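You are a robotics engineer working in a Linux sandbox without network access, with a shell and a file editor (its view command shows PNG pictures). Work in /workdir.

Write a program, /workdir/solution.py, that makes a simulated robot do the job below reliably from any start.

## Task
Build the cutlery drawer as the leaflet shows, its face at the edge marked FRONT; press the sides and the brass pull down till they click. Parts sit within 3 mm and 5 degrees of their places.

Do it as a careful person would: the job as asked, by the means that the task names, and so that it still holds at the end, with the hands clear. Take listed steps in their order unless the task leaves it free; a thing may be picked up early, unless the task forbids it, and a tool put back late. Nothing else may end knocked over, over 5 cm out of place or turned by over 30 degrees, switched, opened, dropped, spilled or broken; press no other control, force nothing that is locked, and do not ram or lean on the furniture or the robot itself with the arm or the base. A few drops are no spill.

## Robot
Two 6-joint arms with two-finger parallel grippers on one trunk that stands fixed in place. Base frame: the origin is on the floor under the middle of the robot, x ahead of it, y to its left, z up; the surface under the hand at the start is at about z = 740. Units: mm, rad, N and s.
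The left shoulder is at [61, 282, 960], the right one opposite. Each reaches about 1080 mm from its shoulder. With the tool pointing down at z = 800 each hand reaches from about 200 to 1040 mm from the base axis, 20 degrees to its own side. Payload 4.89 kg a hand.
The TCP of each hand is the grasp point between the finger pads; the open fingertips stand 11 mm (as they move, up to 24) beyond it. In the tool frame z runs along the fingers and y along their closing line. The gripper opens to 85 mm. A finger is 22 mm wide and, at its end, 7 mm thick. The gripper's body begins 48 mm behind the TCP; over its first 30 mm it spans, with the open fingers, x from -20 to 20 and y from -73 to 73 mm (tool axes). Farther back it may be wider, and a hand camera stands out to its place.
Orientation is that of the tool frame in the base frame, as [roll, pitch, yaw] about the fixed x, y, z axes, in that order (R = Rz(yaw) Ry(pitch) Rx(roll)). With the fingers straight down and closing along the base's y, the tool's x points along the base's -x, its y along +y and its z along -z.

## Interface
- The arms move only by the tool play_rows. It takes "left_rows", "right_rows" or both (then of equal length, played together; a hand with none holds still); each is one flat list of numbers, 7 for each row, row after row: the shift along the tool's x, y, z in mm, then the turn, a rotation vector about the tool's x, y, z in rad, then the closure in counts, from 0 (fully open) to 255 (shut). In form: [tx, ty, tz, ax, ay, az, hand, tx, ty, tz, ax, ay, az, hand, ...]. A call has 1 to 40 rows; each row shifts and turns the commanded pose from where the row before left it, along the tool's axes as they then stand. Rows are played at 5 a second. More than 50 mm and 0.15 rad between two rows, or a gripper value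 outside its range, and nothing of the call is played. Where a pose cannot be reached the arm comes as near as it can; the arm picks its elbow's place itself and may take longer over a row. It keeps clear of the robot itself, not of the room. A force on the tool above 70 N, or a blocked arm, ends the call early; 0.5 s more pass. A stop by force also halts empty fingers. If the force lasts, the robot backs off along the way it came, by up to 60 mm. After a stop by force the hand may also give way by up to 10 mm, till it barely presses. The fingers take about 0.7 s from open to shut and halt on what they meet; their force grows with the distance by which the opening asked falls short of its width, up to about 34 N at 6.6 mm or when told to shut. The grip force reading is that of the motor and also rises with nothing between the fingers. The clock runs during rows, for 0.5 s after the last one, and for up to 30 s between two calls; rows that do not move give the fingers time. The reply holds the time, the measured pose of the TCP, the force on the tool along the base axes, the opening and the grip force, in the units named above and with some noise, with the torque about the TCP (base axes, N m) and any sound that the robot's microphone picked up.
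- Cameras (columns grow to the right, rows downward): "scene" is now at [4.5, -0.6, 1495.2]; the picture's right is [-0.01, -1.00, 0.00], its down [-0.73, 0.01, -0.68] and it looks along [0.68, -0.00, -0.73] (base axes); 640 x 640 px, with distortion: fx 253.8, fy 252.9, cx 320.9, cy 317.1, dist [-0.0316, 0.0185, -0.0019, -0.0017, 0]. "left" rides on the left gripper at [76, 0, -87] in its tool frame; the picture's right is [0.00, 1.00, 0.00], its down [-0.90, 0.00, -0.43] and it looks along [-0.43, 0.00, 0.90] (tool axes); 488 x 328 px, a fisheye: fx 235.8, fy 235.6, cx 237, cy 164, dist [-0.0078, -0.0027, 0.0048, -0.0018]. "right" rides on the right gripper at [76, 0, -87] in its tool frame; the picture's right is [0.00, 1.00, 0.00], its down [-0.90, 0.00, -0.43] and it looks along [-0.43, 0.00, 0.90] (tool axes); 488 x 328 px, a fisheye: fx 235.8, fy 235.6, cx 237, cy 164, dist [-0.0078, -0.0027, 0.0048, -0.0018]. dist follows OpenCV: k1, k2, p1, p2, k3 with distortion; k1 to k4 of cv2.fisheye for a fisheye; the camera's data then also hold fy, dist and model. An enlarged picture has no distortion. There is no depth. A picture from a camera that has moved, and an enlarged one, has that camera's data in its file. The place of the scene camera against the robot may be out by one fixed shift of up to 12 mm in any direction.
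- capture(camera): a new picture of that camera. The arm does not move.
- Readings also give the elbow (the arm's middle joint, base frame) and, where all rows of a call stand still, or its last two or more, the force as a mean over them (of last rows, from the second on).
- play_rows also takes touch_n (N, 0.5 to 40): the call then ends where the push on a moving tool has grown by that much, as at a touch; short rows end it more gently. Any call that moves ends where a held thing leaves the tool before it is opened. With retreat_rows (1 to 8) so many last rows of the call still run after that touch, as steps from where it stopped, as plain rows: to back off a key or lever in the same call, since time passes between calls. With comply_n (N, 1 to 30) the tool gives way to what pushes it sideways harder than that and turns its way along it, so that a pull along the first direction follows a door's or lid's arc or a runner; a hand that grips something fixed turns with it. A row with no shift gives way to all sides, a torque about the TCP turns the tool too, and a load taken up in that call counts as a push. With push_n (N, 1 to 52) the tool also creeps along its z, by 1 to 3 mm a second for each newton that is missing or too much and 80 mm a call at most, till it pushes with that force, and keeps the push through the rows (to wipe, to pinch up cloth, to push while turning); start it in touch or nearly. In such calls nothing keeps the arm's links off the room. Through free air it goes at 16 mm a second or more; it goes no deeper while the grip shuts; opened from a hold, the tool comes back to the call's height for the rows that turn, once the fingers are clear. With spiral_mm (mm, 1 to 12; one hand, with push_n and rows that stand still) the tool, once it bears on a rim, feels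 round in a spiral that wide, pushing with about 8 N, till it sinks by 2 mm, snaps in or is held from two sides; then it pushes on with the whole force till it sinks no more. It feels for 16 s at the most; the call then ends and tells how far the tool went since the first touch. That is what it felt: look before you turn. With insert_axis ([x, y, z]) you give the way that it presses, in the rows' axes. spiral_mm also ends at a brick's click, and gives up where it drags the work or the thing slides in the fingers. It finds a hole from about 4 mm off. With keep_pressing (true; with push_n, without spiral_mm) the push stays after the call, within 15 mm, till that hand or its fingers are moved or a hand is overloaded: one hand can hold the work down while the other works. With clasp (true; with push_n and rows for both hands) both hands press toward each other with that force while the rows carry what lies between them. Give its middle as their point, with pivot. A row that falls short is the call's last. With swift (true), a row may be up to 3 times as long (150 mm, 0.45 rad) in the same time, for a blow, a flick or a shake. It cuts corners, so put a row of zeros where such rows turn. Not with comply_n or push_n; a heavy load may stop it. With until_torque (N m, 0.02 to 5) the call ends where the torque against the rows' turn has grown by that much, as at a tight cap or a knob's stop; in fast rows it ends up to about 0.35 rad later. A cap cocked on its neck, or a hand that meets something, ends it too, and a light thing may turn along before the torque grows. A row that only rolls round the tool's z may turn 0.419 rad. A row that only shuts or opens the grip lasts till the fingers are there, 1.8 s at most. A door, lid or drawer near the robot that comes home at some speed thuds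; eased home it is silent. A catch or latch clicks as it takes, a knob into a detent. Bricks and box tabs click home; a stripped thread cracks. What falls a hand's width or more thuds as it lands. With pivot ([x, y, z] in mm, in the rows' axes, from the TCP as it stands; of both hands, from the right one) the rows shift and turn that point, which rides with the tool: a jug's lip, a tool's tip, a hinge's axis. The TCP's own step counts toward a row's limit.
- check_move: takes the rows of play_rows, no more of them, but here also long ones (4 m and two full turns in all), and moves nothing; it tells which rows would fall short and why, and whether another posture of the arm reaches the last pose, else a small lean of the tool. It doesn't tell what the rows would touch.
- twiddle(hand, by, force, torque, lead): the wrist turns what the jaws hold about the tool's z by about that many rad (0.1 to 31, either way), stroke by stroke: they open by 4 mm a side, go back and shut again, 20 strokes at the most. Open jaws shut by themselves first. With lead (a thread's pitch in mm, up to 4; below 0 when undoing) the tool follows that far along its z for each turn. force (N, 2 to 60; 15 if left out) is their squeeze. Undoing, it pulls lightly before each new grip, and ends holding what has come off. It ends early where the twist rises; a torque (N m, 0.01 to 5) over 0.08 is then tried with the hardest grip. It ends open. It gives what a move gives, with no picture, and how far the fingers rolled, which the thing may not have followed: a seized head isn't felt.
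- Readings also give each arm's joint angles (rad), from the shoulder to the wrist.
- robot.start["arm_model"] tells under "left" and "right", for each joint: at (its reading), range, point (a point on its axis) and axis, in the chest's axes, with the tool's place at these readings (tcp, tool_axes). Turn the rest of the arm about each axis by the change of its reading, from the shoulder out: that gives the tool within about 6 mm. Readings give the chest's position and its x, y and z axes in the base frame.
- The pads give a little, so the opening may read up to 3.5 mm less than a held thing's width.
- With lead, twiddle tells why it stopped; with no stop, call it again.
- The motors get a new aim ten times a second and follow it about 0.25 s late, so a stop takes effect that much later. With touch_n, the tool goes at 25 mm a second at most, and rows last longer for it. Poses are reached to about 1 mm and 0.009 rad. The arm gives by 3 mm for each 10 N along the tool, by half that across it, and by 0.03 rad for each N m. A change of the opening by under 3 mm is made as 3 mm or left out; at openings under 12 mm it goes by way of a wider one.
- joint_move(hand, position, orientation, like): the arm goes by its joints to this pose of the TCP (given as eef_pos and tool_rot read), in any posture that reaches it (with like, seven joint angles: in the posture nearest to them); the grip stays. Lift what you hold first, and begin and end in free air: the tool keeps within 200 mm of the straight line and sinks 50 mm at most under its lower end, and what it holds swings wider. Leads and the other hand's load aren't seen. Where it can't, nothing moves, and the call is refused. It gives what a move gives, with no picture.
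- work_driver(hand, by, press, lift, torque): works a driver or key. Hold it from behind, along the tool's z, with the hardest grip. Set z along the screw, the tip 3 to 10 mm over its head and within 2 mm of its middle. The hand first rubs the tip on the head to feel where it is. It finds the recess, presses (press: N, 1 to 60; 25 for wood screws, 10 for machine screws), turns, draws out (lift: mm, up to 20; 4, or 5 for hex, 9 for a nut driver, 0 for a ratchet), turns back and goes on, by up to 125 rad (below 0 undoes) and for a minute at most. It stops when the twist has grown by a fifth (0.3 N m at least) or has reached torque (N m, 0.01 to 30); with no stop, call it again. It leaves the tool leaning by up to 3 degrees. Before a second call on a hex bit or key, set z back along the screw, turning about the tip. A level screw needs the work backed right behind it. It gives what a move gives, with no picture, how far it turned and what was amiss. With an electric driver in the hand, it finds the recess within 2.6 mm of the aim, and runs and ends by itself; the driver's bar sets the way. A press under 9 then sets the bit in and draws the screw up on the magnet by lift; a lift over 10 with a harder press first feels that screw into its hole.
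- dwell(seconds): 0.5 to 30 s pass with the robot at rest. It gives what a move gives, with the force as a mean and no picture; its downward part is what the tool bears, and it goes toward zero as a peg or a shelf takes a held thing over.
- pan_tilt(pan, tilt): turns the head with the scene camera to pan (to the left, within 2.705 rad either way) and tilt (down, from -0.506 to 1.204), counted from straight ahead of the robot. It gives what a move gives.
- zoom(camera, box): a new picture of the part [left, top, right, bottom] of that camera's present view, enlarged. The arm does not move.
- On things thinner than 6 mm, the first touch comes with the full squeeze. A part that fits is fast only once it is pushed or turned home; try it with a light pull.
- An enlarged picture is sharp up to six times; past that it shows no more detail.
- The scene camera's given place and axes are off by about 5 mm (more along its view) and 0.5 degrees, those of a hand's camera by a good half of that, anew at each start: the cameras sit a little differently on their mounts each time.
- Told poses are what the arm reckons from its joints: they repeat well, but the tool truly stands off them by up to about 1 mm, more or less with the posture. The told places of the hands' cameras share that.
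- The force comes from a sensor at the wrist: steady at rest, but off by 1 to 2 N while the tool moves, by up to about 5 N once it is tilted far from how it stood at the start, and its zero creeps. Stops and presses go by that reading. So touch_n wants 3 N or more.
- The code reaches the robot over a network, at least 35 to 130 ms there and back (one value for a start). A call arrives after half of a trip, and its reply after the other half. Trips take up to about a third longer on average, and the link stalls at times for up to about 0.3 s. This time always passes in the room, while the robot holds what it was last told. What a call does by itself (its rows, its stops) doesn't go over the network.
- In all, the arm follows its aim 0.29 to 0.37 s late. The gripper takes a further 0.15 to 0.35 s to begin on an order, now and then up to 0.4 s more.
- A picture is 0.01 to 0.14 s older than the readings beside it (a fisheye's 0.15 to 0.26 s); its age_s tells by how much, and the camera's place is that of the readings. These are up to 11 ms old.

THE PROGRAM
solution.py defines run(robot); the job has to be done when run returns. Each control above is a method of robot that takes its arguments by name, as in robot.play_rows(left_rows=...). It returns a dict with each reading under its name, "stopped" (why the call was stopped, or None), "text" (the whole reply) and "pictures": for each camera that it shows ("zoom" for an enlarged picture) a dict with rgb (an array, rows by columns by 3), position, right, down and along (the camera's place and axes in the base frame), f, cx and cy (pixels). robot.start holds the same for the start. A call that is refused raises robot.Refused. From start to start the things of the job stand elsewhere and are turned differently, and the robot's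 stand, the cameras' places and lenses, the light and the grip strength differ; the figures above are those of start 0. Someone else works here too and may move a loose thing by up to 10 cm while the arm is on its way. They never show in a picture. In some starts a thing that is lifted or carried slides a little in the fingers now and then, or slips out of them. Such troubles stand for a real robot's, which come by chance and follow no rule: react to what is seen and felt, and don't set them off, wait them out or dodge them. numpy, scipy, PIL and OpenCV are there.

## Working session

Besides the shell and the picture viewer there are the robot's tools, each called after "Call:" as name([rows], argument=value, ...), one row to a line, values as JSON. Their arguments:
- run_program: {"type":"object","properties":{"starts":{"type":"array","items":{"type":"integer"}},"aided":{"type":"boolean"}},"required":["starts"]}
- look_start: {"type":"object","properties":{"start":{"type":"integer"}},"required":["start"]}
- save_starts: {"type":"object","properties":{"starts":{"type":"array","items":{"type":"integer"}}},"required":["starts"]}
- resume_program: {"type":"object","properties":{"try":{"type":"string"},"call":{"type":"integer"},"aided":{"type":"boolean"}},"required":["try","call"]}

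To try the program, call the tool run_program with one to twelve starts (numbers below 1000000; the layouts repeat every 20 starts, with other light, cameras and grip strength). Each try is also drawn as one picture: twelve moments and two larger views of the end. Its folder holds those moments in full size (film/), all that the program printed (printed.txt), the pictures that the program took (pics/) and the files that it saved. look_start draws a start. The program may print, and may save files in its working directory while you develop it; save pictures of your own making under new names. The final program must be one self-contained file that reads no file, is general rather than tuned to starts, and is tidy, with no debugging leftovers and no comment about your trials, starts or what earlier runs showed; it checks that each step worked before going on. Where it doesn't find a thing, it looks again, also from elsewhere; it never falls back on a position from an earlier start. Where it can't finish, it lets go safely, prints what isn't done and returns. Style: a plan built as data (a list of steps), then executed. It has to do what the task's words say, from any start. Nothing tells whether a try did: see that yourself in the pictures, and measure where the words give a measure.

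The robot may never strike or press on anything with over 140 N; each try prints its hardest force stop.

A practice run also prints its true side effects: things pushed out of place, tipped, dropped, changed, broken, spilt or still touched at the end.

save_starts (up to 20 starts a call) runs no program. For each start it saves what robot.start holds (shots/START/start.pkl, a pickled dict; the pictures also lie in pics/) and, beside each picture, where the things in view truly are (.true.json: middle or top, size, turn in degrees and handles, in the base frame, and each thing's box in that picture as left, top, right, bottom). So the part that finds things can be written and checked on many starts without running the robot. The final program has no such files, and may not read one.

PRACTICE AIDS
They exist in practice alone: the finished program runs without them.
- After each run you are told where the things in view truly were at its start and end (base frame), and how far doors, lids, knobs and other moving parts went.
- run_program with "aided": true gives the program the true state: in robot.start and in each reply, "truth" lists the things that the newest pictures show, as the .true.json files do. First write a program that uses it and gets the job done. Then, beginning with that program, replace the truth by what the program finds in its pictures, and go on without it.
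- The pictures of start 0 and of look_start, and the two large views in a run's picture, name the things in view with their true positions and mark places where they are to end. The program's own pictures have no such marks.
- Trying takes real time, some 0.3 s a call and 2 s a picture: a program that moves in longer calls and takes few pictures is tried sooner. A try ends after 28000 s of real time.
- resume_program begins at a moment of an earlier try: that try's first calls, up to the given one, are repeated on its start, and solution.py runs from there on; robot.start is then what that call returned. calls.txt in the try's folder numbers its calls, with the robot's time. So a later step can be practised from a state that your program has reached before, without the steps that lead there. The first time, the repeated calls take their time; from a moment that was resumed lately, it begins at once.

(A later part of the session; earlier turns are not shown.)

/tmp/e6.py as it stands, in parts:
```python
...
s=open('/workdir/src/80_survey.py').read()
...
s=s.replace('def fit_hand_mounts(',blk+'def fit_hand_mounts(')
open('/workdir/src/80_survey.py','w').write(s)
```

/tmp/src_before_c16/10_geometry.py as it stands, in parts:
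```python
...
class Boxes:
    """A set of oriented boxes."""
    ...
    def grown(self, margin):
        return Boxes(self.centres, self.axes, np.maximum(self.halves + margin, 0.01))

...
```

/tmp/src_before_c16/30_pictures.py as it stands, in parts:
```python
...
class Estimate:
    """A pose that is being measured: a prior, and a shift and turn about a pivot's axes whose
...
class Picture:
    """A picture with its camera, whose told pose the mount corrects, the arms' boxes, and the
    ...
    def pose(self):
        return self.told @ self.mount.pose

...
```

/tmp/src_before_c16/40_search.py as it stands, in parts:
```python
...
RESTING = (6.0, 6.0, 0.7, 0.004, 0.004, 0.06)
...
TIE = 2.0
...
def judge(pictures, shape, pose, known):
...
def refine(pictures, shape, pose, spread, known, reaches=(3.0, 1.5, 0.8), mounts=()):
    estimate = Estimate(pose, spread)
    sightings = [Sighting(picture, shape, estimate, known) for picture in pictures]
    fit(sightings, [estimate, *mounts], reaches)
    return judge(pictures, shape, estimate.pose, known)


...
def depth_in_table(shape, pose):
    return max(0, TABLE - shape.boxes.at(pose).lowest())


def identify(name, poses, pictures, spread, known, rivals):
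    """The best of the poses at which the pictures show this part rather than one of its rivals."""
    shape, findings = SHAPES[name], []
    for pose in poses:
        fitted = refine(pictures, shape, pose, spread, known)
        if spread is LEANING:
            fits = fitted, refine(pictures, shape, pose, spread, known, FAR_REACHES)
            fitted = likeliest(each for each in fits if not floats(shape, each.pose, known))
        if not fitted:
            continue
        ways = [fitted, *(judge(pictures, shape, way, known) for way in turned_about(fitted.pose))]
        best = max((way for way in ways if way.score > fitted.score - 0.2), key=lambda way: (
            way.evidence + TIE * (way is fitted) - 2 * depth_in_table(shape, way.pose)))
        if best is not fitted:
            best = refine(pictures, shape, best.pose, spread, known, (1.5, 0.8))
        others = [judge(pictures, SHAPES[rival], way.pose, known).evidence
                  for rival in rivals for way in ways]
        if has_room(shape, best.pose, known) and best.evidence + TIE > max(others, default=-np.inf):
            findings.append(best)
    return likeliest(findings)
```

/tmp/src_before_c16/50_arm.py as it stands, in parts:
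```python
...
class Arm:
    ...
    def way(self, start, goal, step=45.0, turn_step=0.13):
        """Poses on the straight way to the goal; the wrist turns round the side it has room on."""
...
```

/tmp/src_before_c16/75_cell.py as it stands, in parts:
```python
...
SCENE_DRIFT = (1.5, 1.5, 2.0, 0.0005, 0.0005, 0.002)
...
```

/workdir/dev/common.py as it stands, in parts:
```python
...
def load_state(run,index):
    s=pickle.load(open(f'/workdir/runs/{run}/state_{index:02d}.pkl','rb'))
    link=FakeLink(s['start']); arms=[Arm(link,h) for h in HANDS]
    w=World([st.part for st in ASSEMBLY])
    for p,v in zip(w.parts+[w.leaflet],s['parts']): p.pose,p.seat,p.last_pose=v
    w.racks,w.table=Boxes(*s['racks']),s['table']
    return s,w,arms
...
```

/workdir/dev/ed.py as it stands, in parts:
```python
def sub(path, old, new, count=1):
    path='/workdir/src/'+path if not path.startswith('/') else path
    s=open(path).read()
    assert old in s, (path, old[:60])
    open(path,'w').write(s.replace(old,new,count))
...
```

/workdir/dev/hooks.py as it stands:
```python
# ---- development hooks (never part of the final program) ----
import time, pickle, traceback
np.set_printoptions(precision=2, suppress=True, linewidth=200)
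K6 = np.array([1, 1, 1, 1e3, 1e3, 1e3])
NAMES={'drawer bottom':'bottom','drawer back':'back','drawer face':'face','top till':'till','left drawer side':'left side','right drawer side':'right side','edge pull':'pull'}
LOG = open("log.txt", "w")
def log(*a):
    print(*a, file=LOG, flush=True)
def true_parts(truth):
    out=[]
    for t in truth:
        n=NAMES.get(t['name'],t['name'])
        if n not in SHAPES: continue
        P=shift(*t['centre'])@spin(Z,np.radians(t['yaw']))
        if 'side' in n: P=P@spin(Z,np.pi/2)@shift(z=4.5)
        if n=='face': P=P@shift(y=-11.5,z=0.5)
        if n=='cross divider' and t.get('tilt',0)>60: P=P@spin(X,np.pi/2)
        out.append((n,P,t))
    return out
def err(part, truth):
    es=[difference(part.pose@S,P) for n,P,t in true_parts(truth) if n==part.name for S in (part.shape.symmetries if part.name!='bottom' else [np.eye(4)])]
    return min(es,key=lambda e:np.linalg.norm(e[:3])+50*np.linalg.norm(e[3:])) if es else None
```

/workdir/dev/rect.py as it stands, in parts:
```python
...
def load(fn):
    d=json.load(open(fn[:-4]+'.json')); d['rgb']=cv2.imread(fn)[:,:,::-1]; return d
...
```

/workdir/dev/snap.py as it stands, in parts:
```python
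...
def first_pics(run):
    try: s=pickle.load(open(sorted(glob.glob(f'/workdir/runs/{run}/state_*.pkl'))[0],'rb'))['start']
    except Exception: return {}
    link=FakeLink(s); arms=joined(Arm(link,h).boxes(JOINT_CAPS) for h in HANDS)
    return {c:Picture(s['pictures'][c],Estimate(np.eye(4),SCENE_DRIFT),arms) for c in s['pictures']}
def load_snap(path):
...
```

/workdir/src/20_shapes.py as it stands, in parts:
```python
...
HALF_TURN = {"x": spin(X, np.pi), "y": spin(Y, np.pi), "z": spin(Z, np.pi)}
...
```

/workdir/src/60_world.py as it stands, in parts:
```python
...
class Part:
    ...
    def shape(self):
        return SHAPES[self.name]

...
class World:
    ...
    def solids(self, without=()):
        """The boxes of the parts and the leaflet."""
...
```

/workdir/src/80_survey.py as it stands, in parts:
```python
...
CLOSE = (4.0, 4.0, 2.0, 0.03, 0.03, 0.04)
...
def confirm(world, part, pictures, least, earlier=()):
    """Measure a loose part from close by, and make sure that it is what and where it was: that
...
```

View /workdir/pics/v.png

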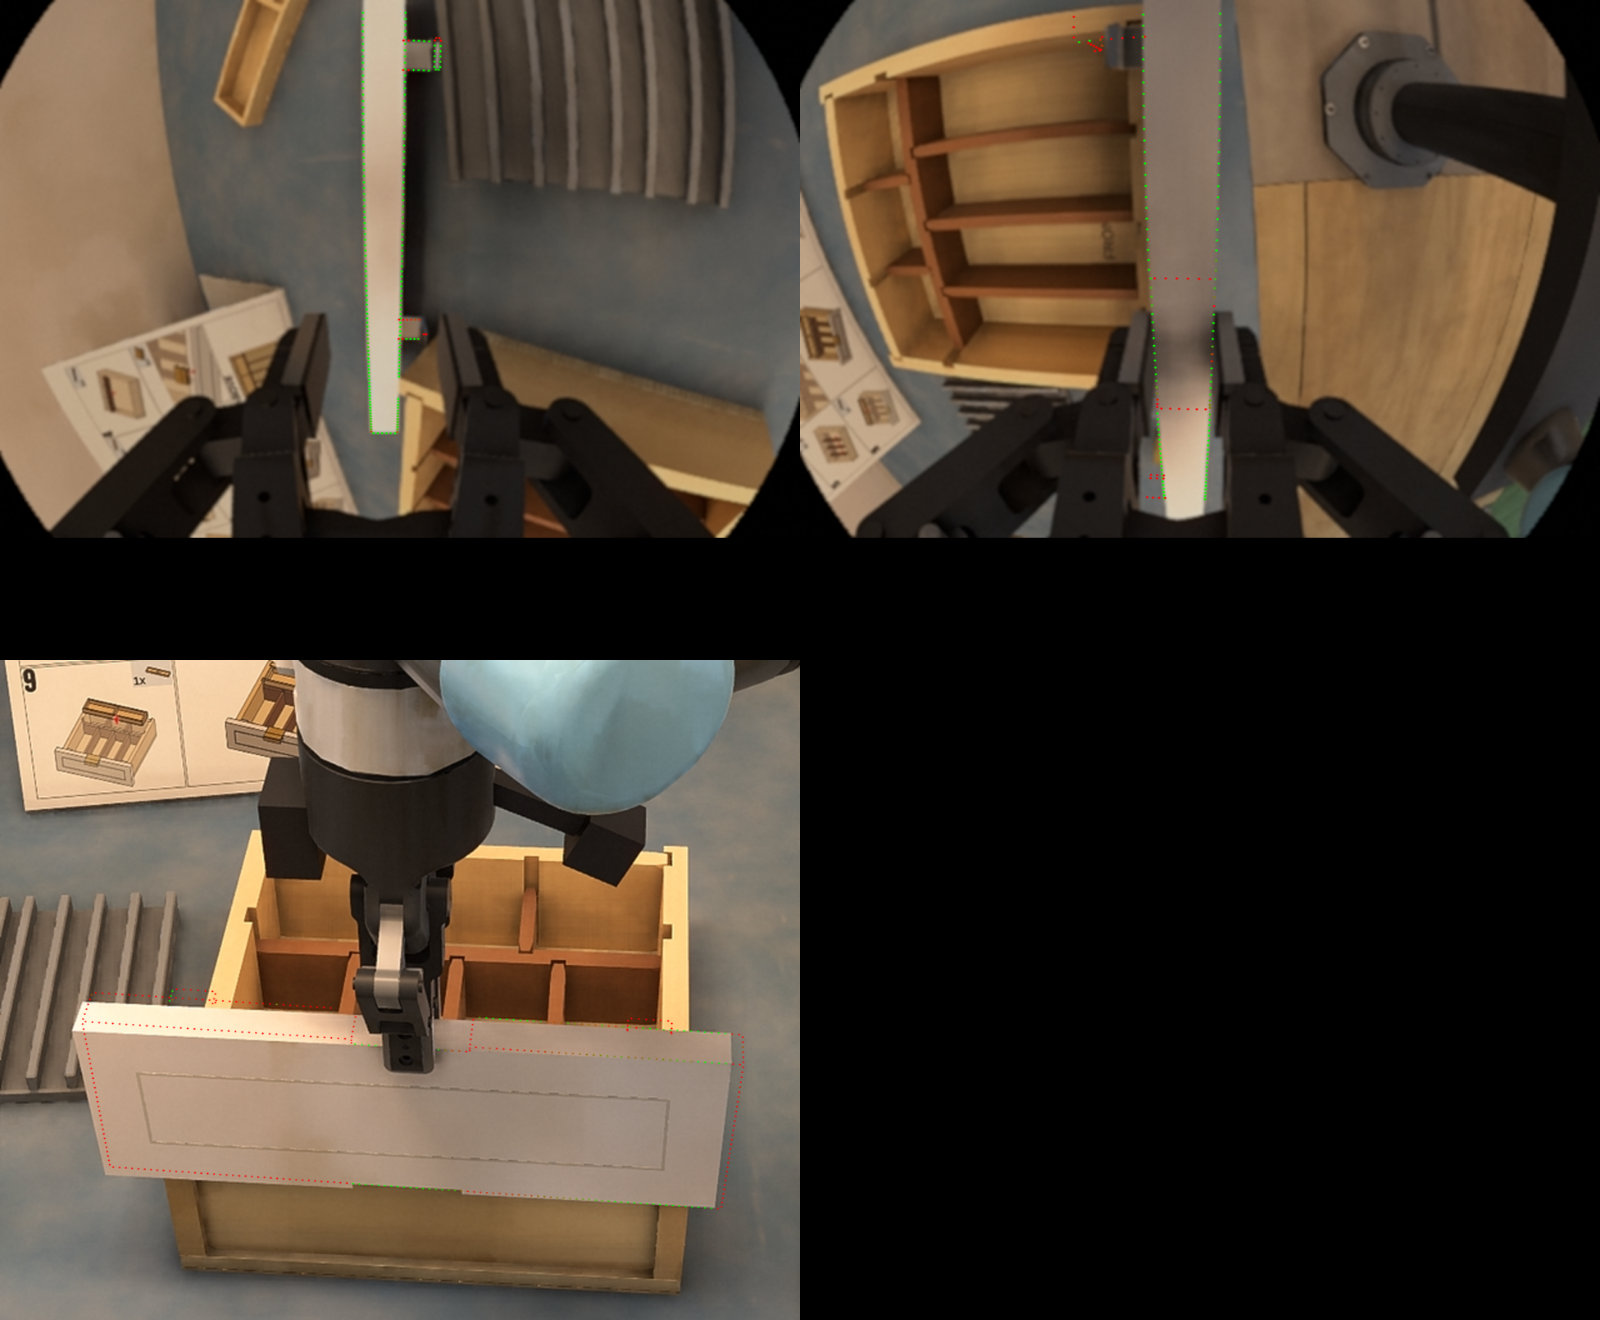

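```bash
cd /workdir && export OMP_NUM_THREADS=1 OPENBLAS_NUM_THREADS=1 && cat > dev/t_flip.py <<'EOF'
exec(open('/workdir/dev/snap.py').read())
import json,os
from PIL import Image
def pic(path,mount,first):
    d=json.load(open(path[:-4]+'.json')); d={k:(np.array(v) if isinstance(v,list) else v) for k,v in d.items()}
    d['rgb']=np.array(Image.open(path).convert('RGB'))
    return Picture(d,Estimate(mount,SCENE_DRIFT),Boxes(),first)
out=[]
def rate(tag,w,part,pics,spread):
    S=part.shape; known=w.solids(without=[part]).grown(1.5)
    if len(S.symmetries)==4 or part.name in('bottom','till'): return
    f=refine(pics,S,part.pose,spread,known)
    for a in 'xyz':
        if any(np.allclose(HALF_TURN[a],s) for s in S.symmetries): continue
        g=judge(pics,S,f.pose@HALF_TURN[a],known)
        h=refine(pics,S,f.pose@HALF_TURN[a],spread,known); k=judge(pics,S,h.pose@HALF_TURN[a],known)
        out.append((tag,part.name,a,f.score,f.evidence-g.evidence,f.merit-g.merit,k.evidence-h.evidence,k.merit-h.merit))
runs=[r for r in sorted(os.listdir('/workdir/runs')) if r[:3] in('042','043','032')][int(sys.argv[1])::2]
for run in runs:
    try: s,w,arms=load_state(run,1)
    except Exception: continue
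    if os.path.isdir(f'/workdir/runs/{run}/pics'):
        fs=sorted(glob.glob(f'/workdir/runs/{run}/pics/*_zoom.png'))[1:6]
        pics=[pic(x,s['mounts']['scene'],first_pics(run).get('scene')) for x in fs]
        for part in w.loose: rate(('far',run),w,part,pics,RESTING)
    for f in sorted(glob.glob(f'/workdir/runs/{run}/snap_*confirm.pkl')):
        d,w,part,pics=load_snap(f)
        if len(pics)<=2 and len(part.shape.symmetries)<4: rate(('near',run+':'+f.split('_')[-2]),w,part,pics,CLOSE)
pickle.dump(out,open(f'/tmp/flip{sys.argv[1]}.pkl','wb'))
EOF
(timeout 560 python3 dev/t_flip.py 0 & timeout 560 python3 dev/t_flip.py 1; wait); cat > /tmp/t8.py <<'EOF'
import pickle,numpy as np
np.set_printoptions(precision=0,suppress=True,linewidth=200)
O=pickle.load(open('/tmp/flip0.pkl','rb'))+pickle.load(open('/tmp/flip1.pkl','rb'))
for kind in('far','near'):
  for name in ('left side','right side','inner front','back','cross divider','face','pull'):
    for a in ('z','y'):
        A=np.array([o[4:] for o in O if o[0][0]==kind and o[1]==name and o[2]==a])
        if len(A): print(kind,name,a,len(A),*[n+str(np.percentile(A[:,i],[0,10,50])) for i,n in enumerate(('ev','me','| ev','me'))])
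EOF
python3 /tmp/t8.py
```

```text
far left side z 30 ev[ 67.  77. 105.] me[ 96. 110. 145.] | ev[ 66.  75. 101.] me[ 96. 106. 140.]
far left side y 30 ev[38. 40. 49.] me[45. 46. 55.] | ev[38. 39. 48.] me[45. 47. 55.]
far right side z 30 ev[61. 67. 76.] me[ 78.  84. 100.] | ev[61. 66. 76.] me[76. 83. 99.]
far right side y 30 ev[27. 31. 39.] me[33. 37. 44.] | ev[27. 31. 40.] me[33. 37. 44.]
far inner front z 30 ev[61. 61. 65.] me[65. 67. 70.] | ev[61. 61. 65.] me[65. 67. 71.]
far back z 30 ev[24. 26. 31.] me[38. 38. 43.] | ev[24. 26. 30.] me[37. 38. 42.]
far cross divider z 30 ev[ 68.  89. 105.] me[ 81. 112. 135.] | ev[ 67.  88. 104.] me[ 81. 112. 134.]
far face z 30 ev[11. 18. 37.] me[-8.  9. 27.] | ev[11. 18. 36.] me[-8.  9. 27.]
far face y 30 ev[ 7. 10. 26.] me[27. 35. 51.] | ev[ 8. 10. 25.] me[27. 35. 50.]
far pull z 30 ev[ 0.  4. 27.] me[ 2.  3. 26.] | ev[ 0.  4. 25.] me[ 2.  3. 25.]
far pull y 30 ev[-24.  -5.  12.] me[33. 56. 87.] | ev[-41. -19.   6.] me[ 5. 48. 78.]
near left side z 64 ev[ 8. 14. 18.] me[11. 17. 23.] | ev[ 2. 11. 16.] me[ 4. 14. 20.]
near left side y 64 ev[ 6. 13. 15.] me[ 6. 13. 15.] | ev[ 3. 12. 15.] me[ 3. 12. 15.]
near right side z 64 ev[11. 15. 19.] me[15. 18. 25.] | ev[ 7. 12. 16.] me[11. 16. 21.]
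near right side y 64 ev[ 7. 13. 16.] me[ 8. 13. 16.] | ev[ 6. 11. 15.] me[ 7. 12. 15.]
near inner front z 60 ev[11. 15. 22.] me[14. 19. 29.] | ev[10. 11. 15.] me[13. 16. 22.]
near back z 62 ev[ 9. 10. 15.] me[12. 13. 20.] | ev[ 3.  8. 10.] me[10. 11. 14.]
near cross divider z 110 ev[16. 27. 41.] me[17. 32. 48.] | ev[11. 26. 31.] me[13. 31. 39.]
near face z 67 ev[ 4. 21. 27.] me[ 2. 14. 22.] | ev[ 4. 11. 19.] me[ 2.  6. 15.]
near face y 67 ev[17. 39. 47.] me[-5. 12. 23.] | ev[15. 21. 42.] me[-7. -2. 12.]
near pull z 42 ev[30. 55. 71.] me[31. 46. 69.] | ev[30. 54. 64.] me[31. 41. 62.]
near pull y 42 ev[20. 51. 89.] me[ 65.  88. 124.] | ev[-6. 36. 67.] me[24. 46. 89.]
```

```bash
cd /workdir && export OMP_NUM_THREADS=1 OPENBLAS_NUM_THREADS=1 && grep -v "rim \|   drawer\|   part\|short" runs/046_start55/log.txt | cut -c1-170 | sed -n 20,60p; python3 - <<'EOF'
exec(open('dev/ed.py').read())
sub('40_search.py','''        best = max((way for way in ways if way.score > fitted.score - 0.2), key=lambda way: (
            way.evidence + TIE * (way is fitted) - 2 * depth_in_table(shape, way.pose)))
''','''        best = max((way for way in ways if way.score > fitted.score - 0.2),
                   key=lambda way: ((way.evidence + way.merit) / 2 + TIE * (way is fitted)
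                                    - 2 * depth_in_table(shape, way.pose)))
''')
EOF
```

```text
transfer right 3.198989369586563
[982s #495 cpu145] insert right face 
SETBACK the face doesn't go in
[1185s #607 cpu187] get_clear
[1186s #608 cpu187] build_in face
[1189s #610 cpu188] pick  face
transfer right 0.11860243472253165
[1189s #610 cpu188] insert right face 
SETBACK the face doesn't go in
end 1389 723 cpu 229.423892268
```

```bash
cd /workdir; ls; ls runs | tail -5; cat dev/build.sh; cat dev/final.sh; wc -l src/*
```

```text
__pycache__
data
dev
log.txt
pics
runs
shots
solution.py
src
start0
044_start55
044_start56
044_start57
045_start55
046_start55
#!/bin/bash
# usage: build.sh [extra files appended]
cd /workdir; cat src/[0-9]*.py "$@" > solution.py; python3 -m py_compile solution.py
#!/bin/bash
cd /workdir; cat src/[0-9]*.py | grep -v '^ *log(' | sed -e :a -e '/^\n*$/{$d;N;ba' -e '}' > solution.py; python3 -m py_compile solution.py
    22 src/00_head.py
   169 src/10_geometry.py
   142 src/20_shapes.py
   275 src/30_pictures.py
   247 src/40_search.py
   231 src/50_arm.py
   162 src/60_world.py
   460 src/70_planning.py
   114 src/75_cell.py
   445 src/80_survey.py
   322 src/85_skills.py
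    33 src/90_plan.py
   188 src/95_run.py
  2810 total
```

```bash
cd /workdir; cp -r src /tmp/src_before_c17; export OMP_NUM_THREADS=1 OPENBLAS_NUM_THREADS=1; bash dev/build.sh dev/hooks.py dev/hooks2.py; wc -l solution.py; cat dev/t_find3.py | head -50; df -h /workdir | tail -1
```

```text
2932 solution.py
# regression: search_around on the first look_for after each drop.  args: TAG 0|1
exec(open('/workdir/dev/snap.py').read())
out={}
for run,seq in pickle.load(open('/workdir/data/findset.pkl','rb'))[int(sys.argv[2])::2]:
    prev=None
    for n in seq[:3]:
        d,w,part,pics=load_snap(f'{run}:{n}'); t=time.process_time()
        r=search_around(w,part,pics,d['last'],*([prev] if search_around.__code__.co_argcount>4 else [])); prev=r
        out[f'{run}:{n}']=(part.name,r and r.score,r and r.pose,time.process_time()-t)
pickle.dump(out,open(f'/tmp/find_{sys.argv[1]}_{sys.argv[2]}.pkl','wb'))
/dev/vda        252G   38G   44G  46% /
```

```bash
cd /workdir; cat src/00_head.py src/10_geometry.py src/20_shapes.py
```

```text
"""Build the cutlery drawer of the leaflet with two arms.

The parts are found by fitting their edges to the cameras' pictures.  Every grasp and every
way is planned against box models of the parts and of the gripper.  Lengths are in mm, angles
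in rad, and a pose is a 4 x 4 matrix in the robot's base frame.
"""
import copy
import itertools
from dataclasses import dataclass, replace
from functools import cached_property, lru_cache

import cv2
import numpy as np
from scipy.spatial.transform import Rotation

HANDS = ("left", "right")


class Setback(Exception):
    """Something did not go as planned; the step may be tried again."""


# ---------------------------------------------------------------------------------------------
# Poses and boxes
# ---------------------------------------------------------------------------------------------

X, Y, Z = np.eye(3)


def unit(v):
    return v / np.maximum(np.linalg.norm(v, axis=-1, keepdims=True), 1e-9)


def make_pose(place=(0, 0, 0), turn=(0, 0, 0)):
    """The pose with this origin and this rotation vector."""
    pose = np.eye(4)
    pose[:3, :3] = cv2.Rodrigues(np.array(turn, float))[0]
    pose[:3, 3] = place
    return pose


def shift(x=0.0, y=0.0, z=0.0):
    pose = np.eye(4)
    pose[:3, 3] = x, y, z
    return pose


def spin(axis, angle):
    return make_pose(turn=np.asarray(axis) * angle)


def inverse(pose):
    out = np.eye(4)
    out[:3, :3] = pose[:3, :3].T
    out[:3, 3] = -pose[:3, :3].T @ pose[:3, 3]
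    return out


def carry(pose, points):
    """Points of a pose's own frame, in the frame that the pose is given in."""
    return np.asarray(points) @ pose[:3, :3].T + pose[:3, 3]


def rotation_vector(pose):
    return Rotation.from_matrix(pose[:3, :3]).as_rotvec()


def difference(pose, reference):
    """Shift and turn that lead from the reference to the pose, in the reference's axes."""
    step = inverse(reference) @ pose
    return np.r_[step[:3, 3], rotation_vector(step)]


def heading(pose):
    return np.arctan2(pose[1, 0], pose[0, 0])


def wrap(angle):
    return (angle + np.pi) % (2 * np.pi) - np.pi


def moved_to(pose, place):
    out = pose.copy()
    out[:3, 3] = place
    return out


def level(pose):
    """The pose without its tilt."""
    return shift(*pose[:3, 3]) @ spin(Z, heading(pose))


def within(region, points):
    """Which points lie over the rectangle, given by its least and its greatest x and y."""
    return np.all((points[..., :2] > region[0]) & (points[..., :2] < region[1]), -1)


class Boxes:
    """A set of oriented boxes."""

    CORNERS = np.array(list(itertools.product((-1.0, 1.0), repeat=3)))

    def __init__(self, centres=(), axes=(), halves=()):
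        self.centres = np.reshape(centres, (-1, 3))
        self.axes = np.reshape(axes, (-1, 3, 3))
        self.halves = np.reshape(halves, (-1, 3))

    @classmethod
    def spans(cls, *spans):
        """Boxes given as (x0, x1, y0, y1, z0, z1)."""
        ends = np.array(spans, float).reshape(-1, 3, 2)
        return cls(ends.mean(2), np.tile(np.eye(3), (len(ends), 1, 1)), np.ptp(ends, axis=2) / 2)

    @classmethod
    def bars(cls, starts, ends, widths, depths, side=X):
        """Boxes that run from the starts to the ends; their depth lies toward the side."""
        starts, ends = np.array(starts, float), np.array(ends, float)
        along = unit(ends - starts)
        across = unit(np.cross(along, side))
        halves = np.broadcast_arrays(np.linalg.norm(ends - starts, axis=1), widths, depths)
        return cls((starts + ends) / 2, np.stack([along, across, np.cross(along, across)], 2),
                   np.transpose(halves) / 2)

    def __len__(self):
        return len(self.centres)

    def __add__(self, other):
        return Boxes(np.r_[self.centres, other.centres], np.r_[self.axes, other.axes],
                     np.r_[self.halves, other.halves])

    def __getitem__(self, which):
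        return Boxes(self.centres[which], self.axes[which], self.halves[which])

    def at(self, pose):
        return Boxes(carry(pose, self.centres), pose[:3, :3] @ self.axes, self.halves)

    def grown(self, margin):
        return Boxes(self.centres, self.axes, np.maximum(self.halves + margin, 0.01))

    def corners(self):
        local = self.CORNERS * self.halves[:, None]
        return self.centres[:, None] + local @ self.axes.transpose(0, 2, 1)

    def extents(self):
        """Half sizes along the axes of the frame."""
        return (np.abs(self.axes) @ self.halves[..., None])[..., 0]

    def lowest(self):
        return (self.centres - self.extents())[:, 2].min()

    def gap(self, other, enough=40.0):
        """A lower bound on the distance to the other boxes; negative where they overlap."""
        apart = (np.abs(self.centres[:, None] - other.centres)
                 - self.extents()[:, None] - other.extents()).max(2)
        i, j = np.nonzero(apart < enough)
        if not len(i):
            return enough
        a, b = self.axes[i].transpose(0, 2, 1), other.axes[j].transpose(0, 2, 1)
        crossed = unit(np.cross(a[:, :, None], b[:, None]).reshape(-1, 9, 3))
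        lines = np.concatenate([a, b, crossed], 1)
        gaps = (np.abs(lines @ (self.centres[i] - other.centres[j])[..., None])
                - np.abs(lines @ self.axes[i]) @ self.halves[i][..., None]
                - np.abs(lines @ other.axes[j]) @ other.halves[j][..., None])[..., 0]
        gaps[np.linalg.norm(lines, axis=2) < 0.5] = -np.inf
        return min(gaps.max(1).min(), enough)

    def contain(self, points):
        """Which of the points lie inside a box."""
        local = ((points[:, None] - self.centres)[:, :, None] @ self.axes)[:, :, 0]
        return (np.abs(local) < self.halves).all(2).any(1)

    def depths(self, eye, rays):
        """How far each ray, a unit vector from the eye, goes till it meets a box."""
        depths = np.full(len(rays), np.inf)
        offsets = self.centres - eye
        misses = (offsets ** 2).sum(1) - np.maximum(rays @ offsets.T, 0) ** 2
        i, j = np.nonzero(misses < (self.halves ** 2).sum(1))
        start = -(offsets[:, None] @ self.axes)[:, 0][j]
        ways = (rays[i, None] @ self.axes[j])[:, 0]
        ways[np.abs(ways) < 1e-9] = 1e-9
        first, second = (-self.halves[j] - start) / ways, (self.halves[j] - start) / ways
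        enters, leaves = np.minimum(first, second).max(1), np.maximum(first, second).min(1)
        met = (enters < leaves) & (enters > 0)
        np.minimum.at(depths, i[met], enters[met])
        return depths

    def hide(self, eye, points):
        """Which of the points the boxes hide from the eye."""
        return self.depths(eye, unit(points - eye)) < np.linalg.norm(points - eye, axis=1)


# ---------------------------------------------------------------------------------------------
# The parts.  Each has x along its length, y across it and z up, about its middle.
# ---------------------------------------------------------------------------------------------

HALF_TURN = {"x": spin(X, np.pi), "y": spin(Y, np.pi), "z": spin(Z, np.pi)}


@dataclass
class Edges:
    """Points on a shape's edges.  The normals of the two faces that meet there are as long as
    these faces are wide.  Details are the edges that tell the shape from its likes."""
    points: np.ndarray
    tangents: np.ndarray
    normals: np.ndarray
    details: np.ndarray

    def __getitem__(self, which):
        return Edges(*(values[which] for values in vars(self).values()))

    def __add__(self, other):
        return Edges(*map(np.concatenate, zip(vars(self).values(), vars(other).values())))

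    def at(self, pose):
        turn = pose[:3, :3].T
        return Edges(carry(pose, self.points), self.tangents @ turn, self.normals @ turn,
                     self.details)


def convex_edges(solid, cuts, hull, spacing):
    """The outer edges of what is left of the solid boxes once the cuts are taken away.  Those
    that aren't also edges of the hull are details."""
    boxes = solid + cuts
    points, axes, halves = [], [], []
    for centre, half in zip(boxes.centres, boxes.halves):
        for axis, signs in itertools.product(range(3), itertools.product((-1, 1), repeat=2)):
            count = max(int(2 * half[axis] / spacing), 2 * int(half[axis] > 1.2))
            for along in (np.arange(count) + 0.5) / max(count, 1) * 2 - 1:
                points.append(centre + half * np.roll([along, *signs], axis))
                axes.append(np.roll(np.eye(3), -axis, 0))
                halves.append(half)
    points, axes, halves = np.array(points), np.array(axes), np.array(halves)
    sides = np.array(list(itertools.product((-1.0, 1.0), repeat=2)))
    probes = [points + 0.1 * side @ axes[:, 1:] for side in sides]
    filled = np.array([solid.contain(probe) & ~cuts.contain(probe) for probe in probes]).T
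    widths = np.maximum(2 * axes[:, [2, 1]] @ halves[..., None], 4)
    normals = -sides[filled.argmax(1)][:, :, None] * axes[:, 1:] * widths
    details = np.isclose(np.abs(points), hull.halves).sum(1) < 2
    return Edges(points, axes[:, 0], normals, details)[filled.sum(1) == 1]


def hole_rim(centre, radius):
    angles = np.linspace(0, 2 * np.pi, 12, endpoint=False)
    outward = np.c_[np.cos(angles), np.sin(angles), 0 * angles]
    return Edges(centre + radius * outward, np.cross(Z, outward),
                 np.tile(2 * radius * Z, (12, 2, 1)), np.ones(12, bool))


class Shape:
    """A kind of part: its colour, its solid boxes, the boxes to hold it by, its edges, the half
    turns that leave it alike and, if it clicks home, the places on its top to press on."""

    def __init__(self, colour, size, solid=None, cuts=(), alike="", spacing=4.0, catches=()):
        self.colour, self.half, self.catches = colour, np.array(size) / 2, catches
        self.hull = self.holds = Boxes(np.zeros(3), np.eye(3), self.half)
        self.boxes = self.hull if solid is None else Boxes.spans(*solid)
        self.edges = convex_edges(self.boxes, Boxes.spans(*cuts), self.hull, spacing)
        self.symmetries = [np.eye(4)] + [HALF_TURN[axis] for axis in alike]


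def grooves(size, side, places, width, depth):
    _, y, z = np.array(size) / 2
    return [(x - width / 2, x + width / 2, side * y, side * (y - depth), -z, z) for x in places]


def board(colour, size, front_grooves=(), back_grooves=(), alike="y"):
    """A board whose corners are tapered to lead it into its grooves."""
    cuts = grooves(size, -1, front_grooves, 8.6, 4) + grooves(size, 1, back_grooves, 8.6, 4)
    shape = Shape(colour, size, cuts=cuts, alike=alike, spacing=3.0)
    points = shape.edges.points
    inside = shape.half - np.abs(points)
    near_end, near_top = np.clip(1 - inside[:, 0] / 10, 0, 1), np.clip(1 - inside[:, 2] / 8, 0, 1)
    points[:, 0] -= np.sign(points[:, 0]) * 2.0 * near_end * near_top
    points[:, 1] *= 1 - 1.4 / shape.half[1] * near_end * near_top
    return shape


def side_shape(inner_face):
    size = (270, 14, 68)
    dowels = [(x - 3.5, x + 3.5, -3.5, 3.5, -43, -34) for x in (-100, 100)]
    return Shape("pine", size, [(-135, 135, -7, 7, -34, 34), *dowels],
                 grooves(size, inner_face, (-123, 58, 123), 12.6, 5), spacing=3.0,
                 catches=((0, 0), (-100, 0), (100, 0)))


def bottom_shape():
    shape = Shape("pine", (260, 270, 12), alike="z")
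    for x, y in itertools.product((-123, 123), (-100, 100)):
        shape.edges += hole_rim((x, y, 6), 4.3)
    return shape


def face_shape():
    hooks = [(side * 95, side * 115, *span) for side in (-1, 1)
             for span in ((9.5, 32.5, 29.5, 31.5), (29, 32.5, 9.5, 29.5))]
    shape = Shape("white", (290, 19, 95), [(-145, 145, -9.5, 9.5, -47.5, 47.5), *hooks],
                  [(-26, 26, -9.5, 9.5, 44.5, 47.5)], spacing=3.0)
    shape.holds += Boxes.spans(*((x - 10, x + 10, 9.5, 32.5, 9.5, 31.5) for x in (-105, 105)))
    return shape


def till_shape():
    walls = [(-114, 114, side * 23, side * 28, -7, 11) for side in (-1, 1)]
    walls += [(x - 3, x + 3, -23, 23, -7, 11) for x in (-111, 0, 111)]
    shape = Shape("pine", (228, 56, 22), [(-114, 114, -28, 28, -11, -7), *walls], alike="z")
    shape.holds = shape.hull + shape.boxes[[1, 2, 4]]
    return shape


def pull_shape():
    legs = [(-25, 25, *span, -8, 5) for span in ((-21, -18.8), (-4, -1.3), (18.3, 21))]
    tapers = [(-25, 25, *span, -8, -4.5) for span in ((-2.7, -1.3), (18.3, 19.7))]
    return Shape("brass", (50, 42, 16), [(-25, 25, -21, 21, 5, 8), *legs],
                 [(-25, 25, -4.6, -3.6, 7.6, 8), *tapers], spacing=2.0, catches=((0, 9), (0, 7)))


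LONG_SLOTS, SHORT_SLOTS = (-58, 0, 58), (-38.7, 38.7)
SHAPES = {
    "bottom": bottom_shape(),
    "left side": side_shape(-1),
    "right side": side_shape(1),
    "inner front": board("pine", (241.4, 12, 68), back_grooves=LONG_SLOTS),
    "back": board("pine", (241.4, 12, 68), front_grooves=SHORT_SLOTS),
    "cross divider": board("walnut", (241.4, 12, 45), LONG_SLOTS, SHORT_SLOTS),
    "long divider": board("walnut", (176.4, 8, 45), alike="xyz"),
    "short divider": board("walnut", (60.4, 8, 45), alike="xyz"),
    "face": face_shape(),
    "pull": pull_shape(),
    "till": till_shape(),
    "leaflet": Shape("white", (430, 4, 305), spacing=8.0),
}
```

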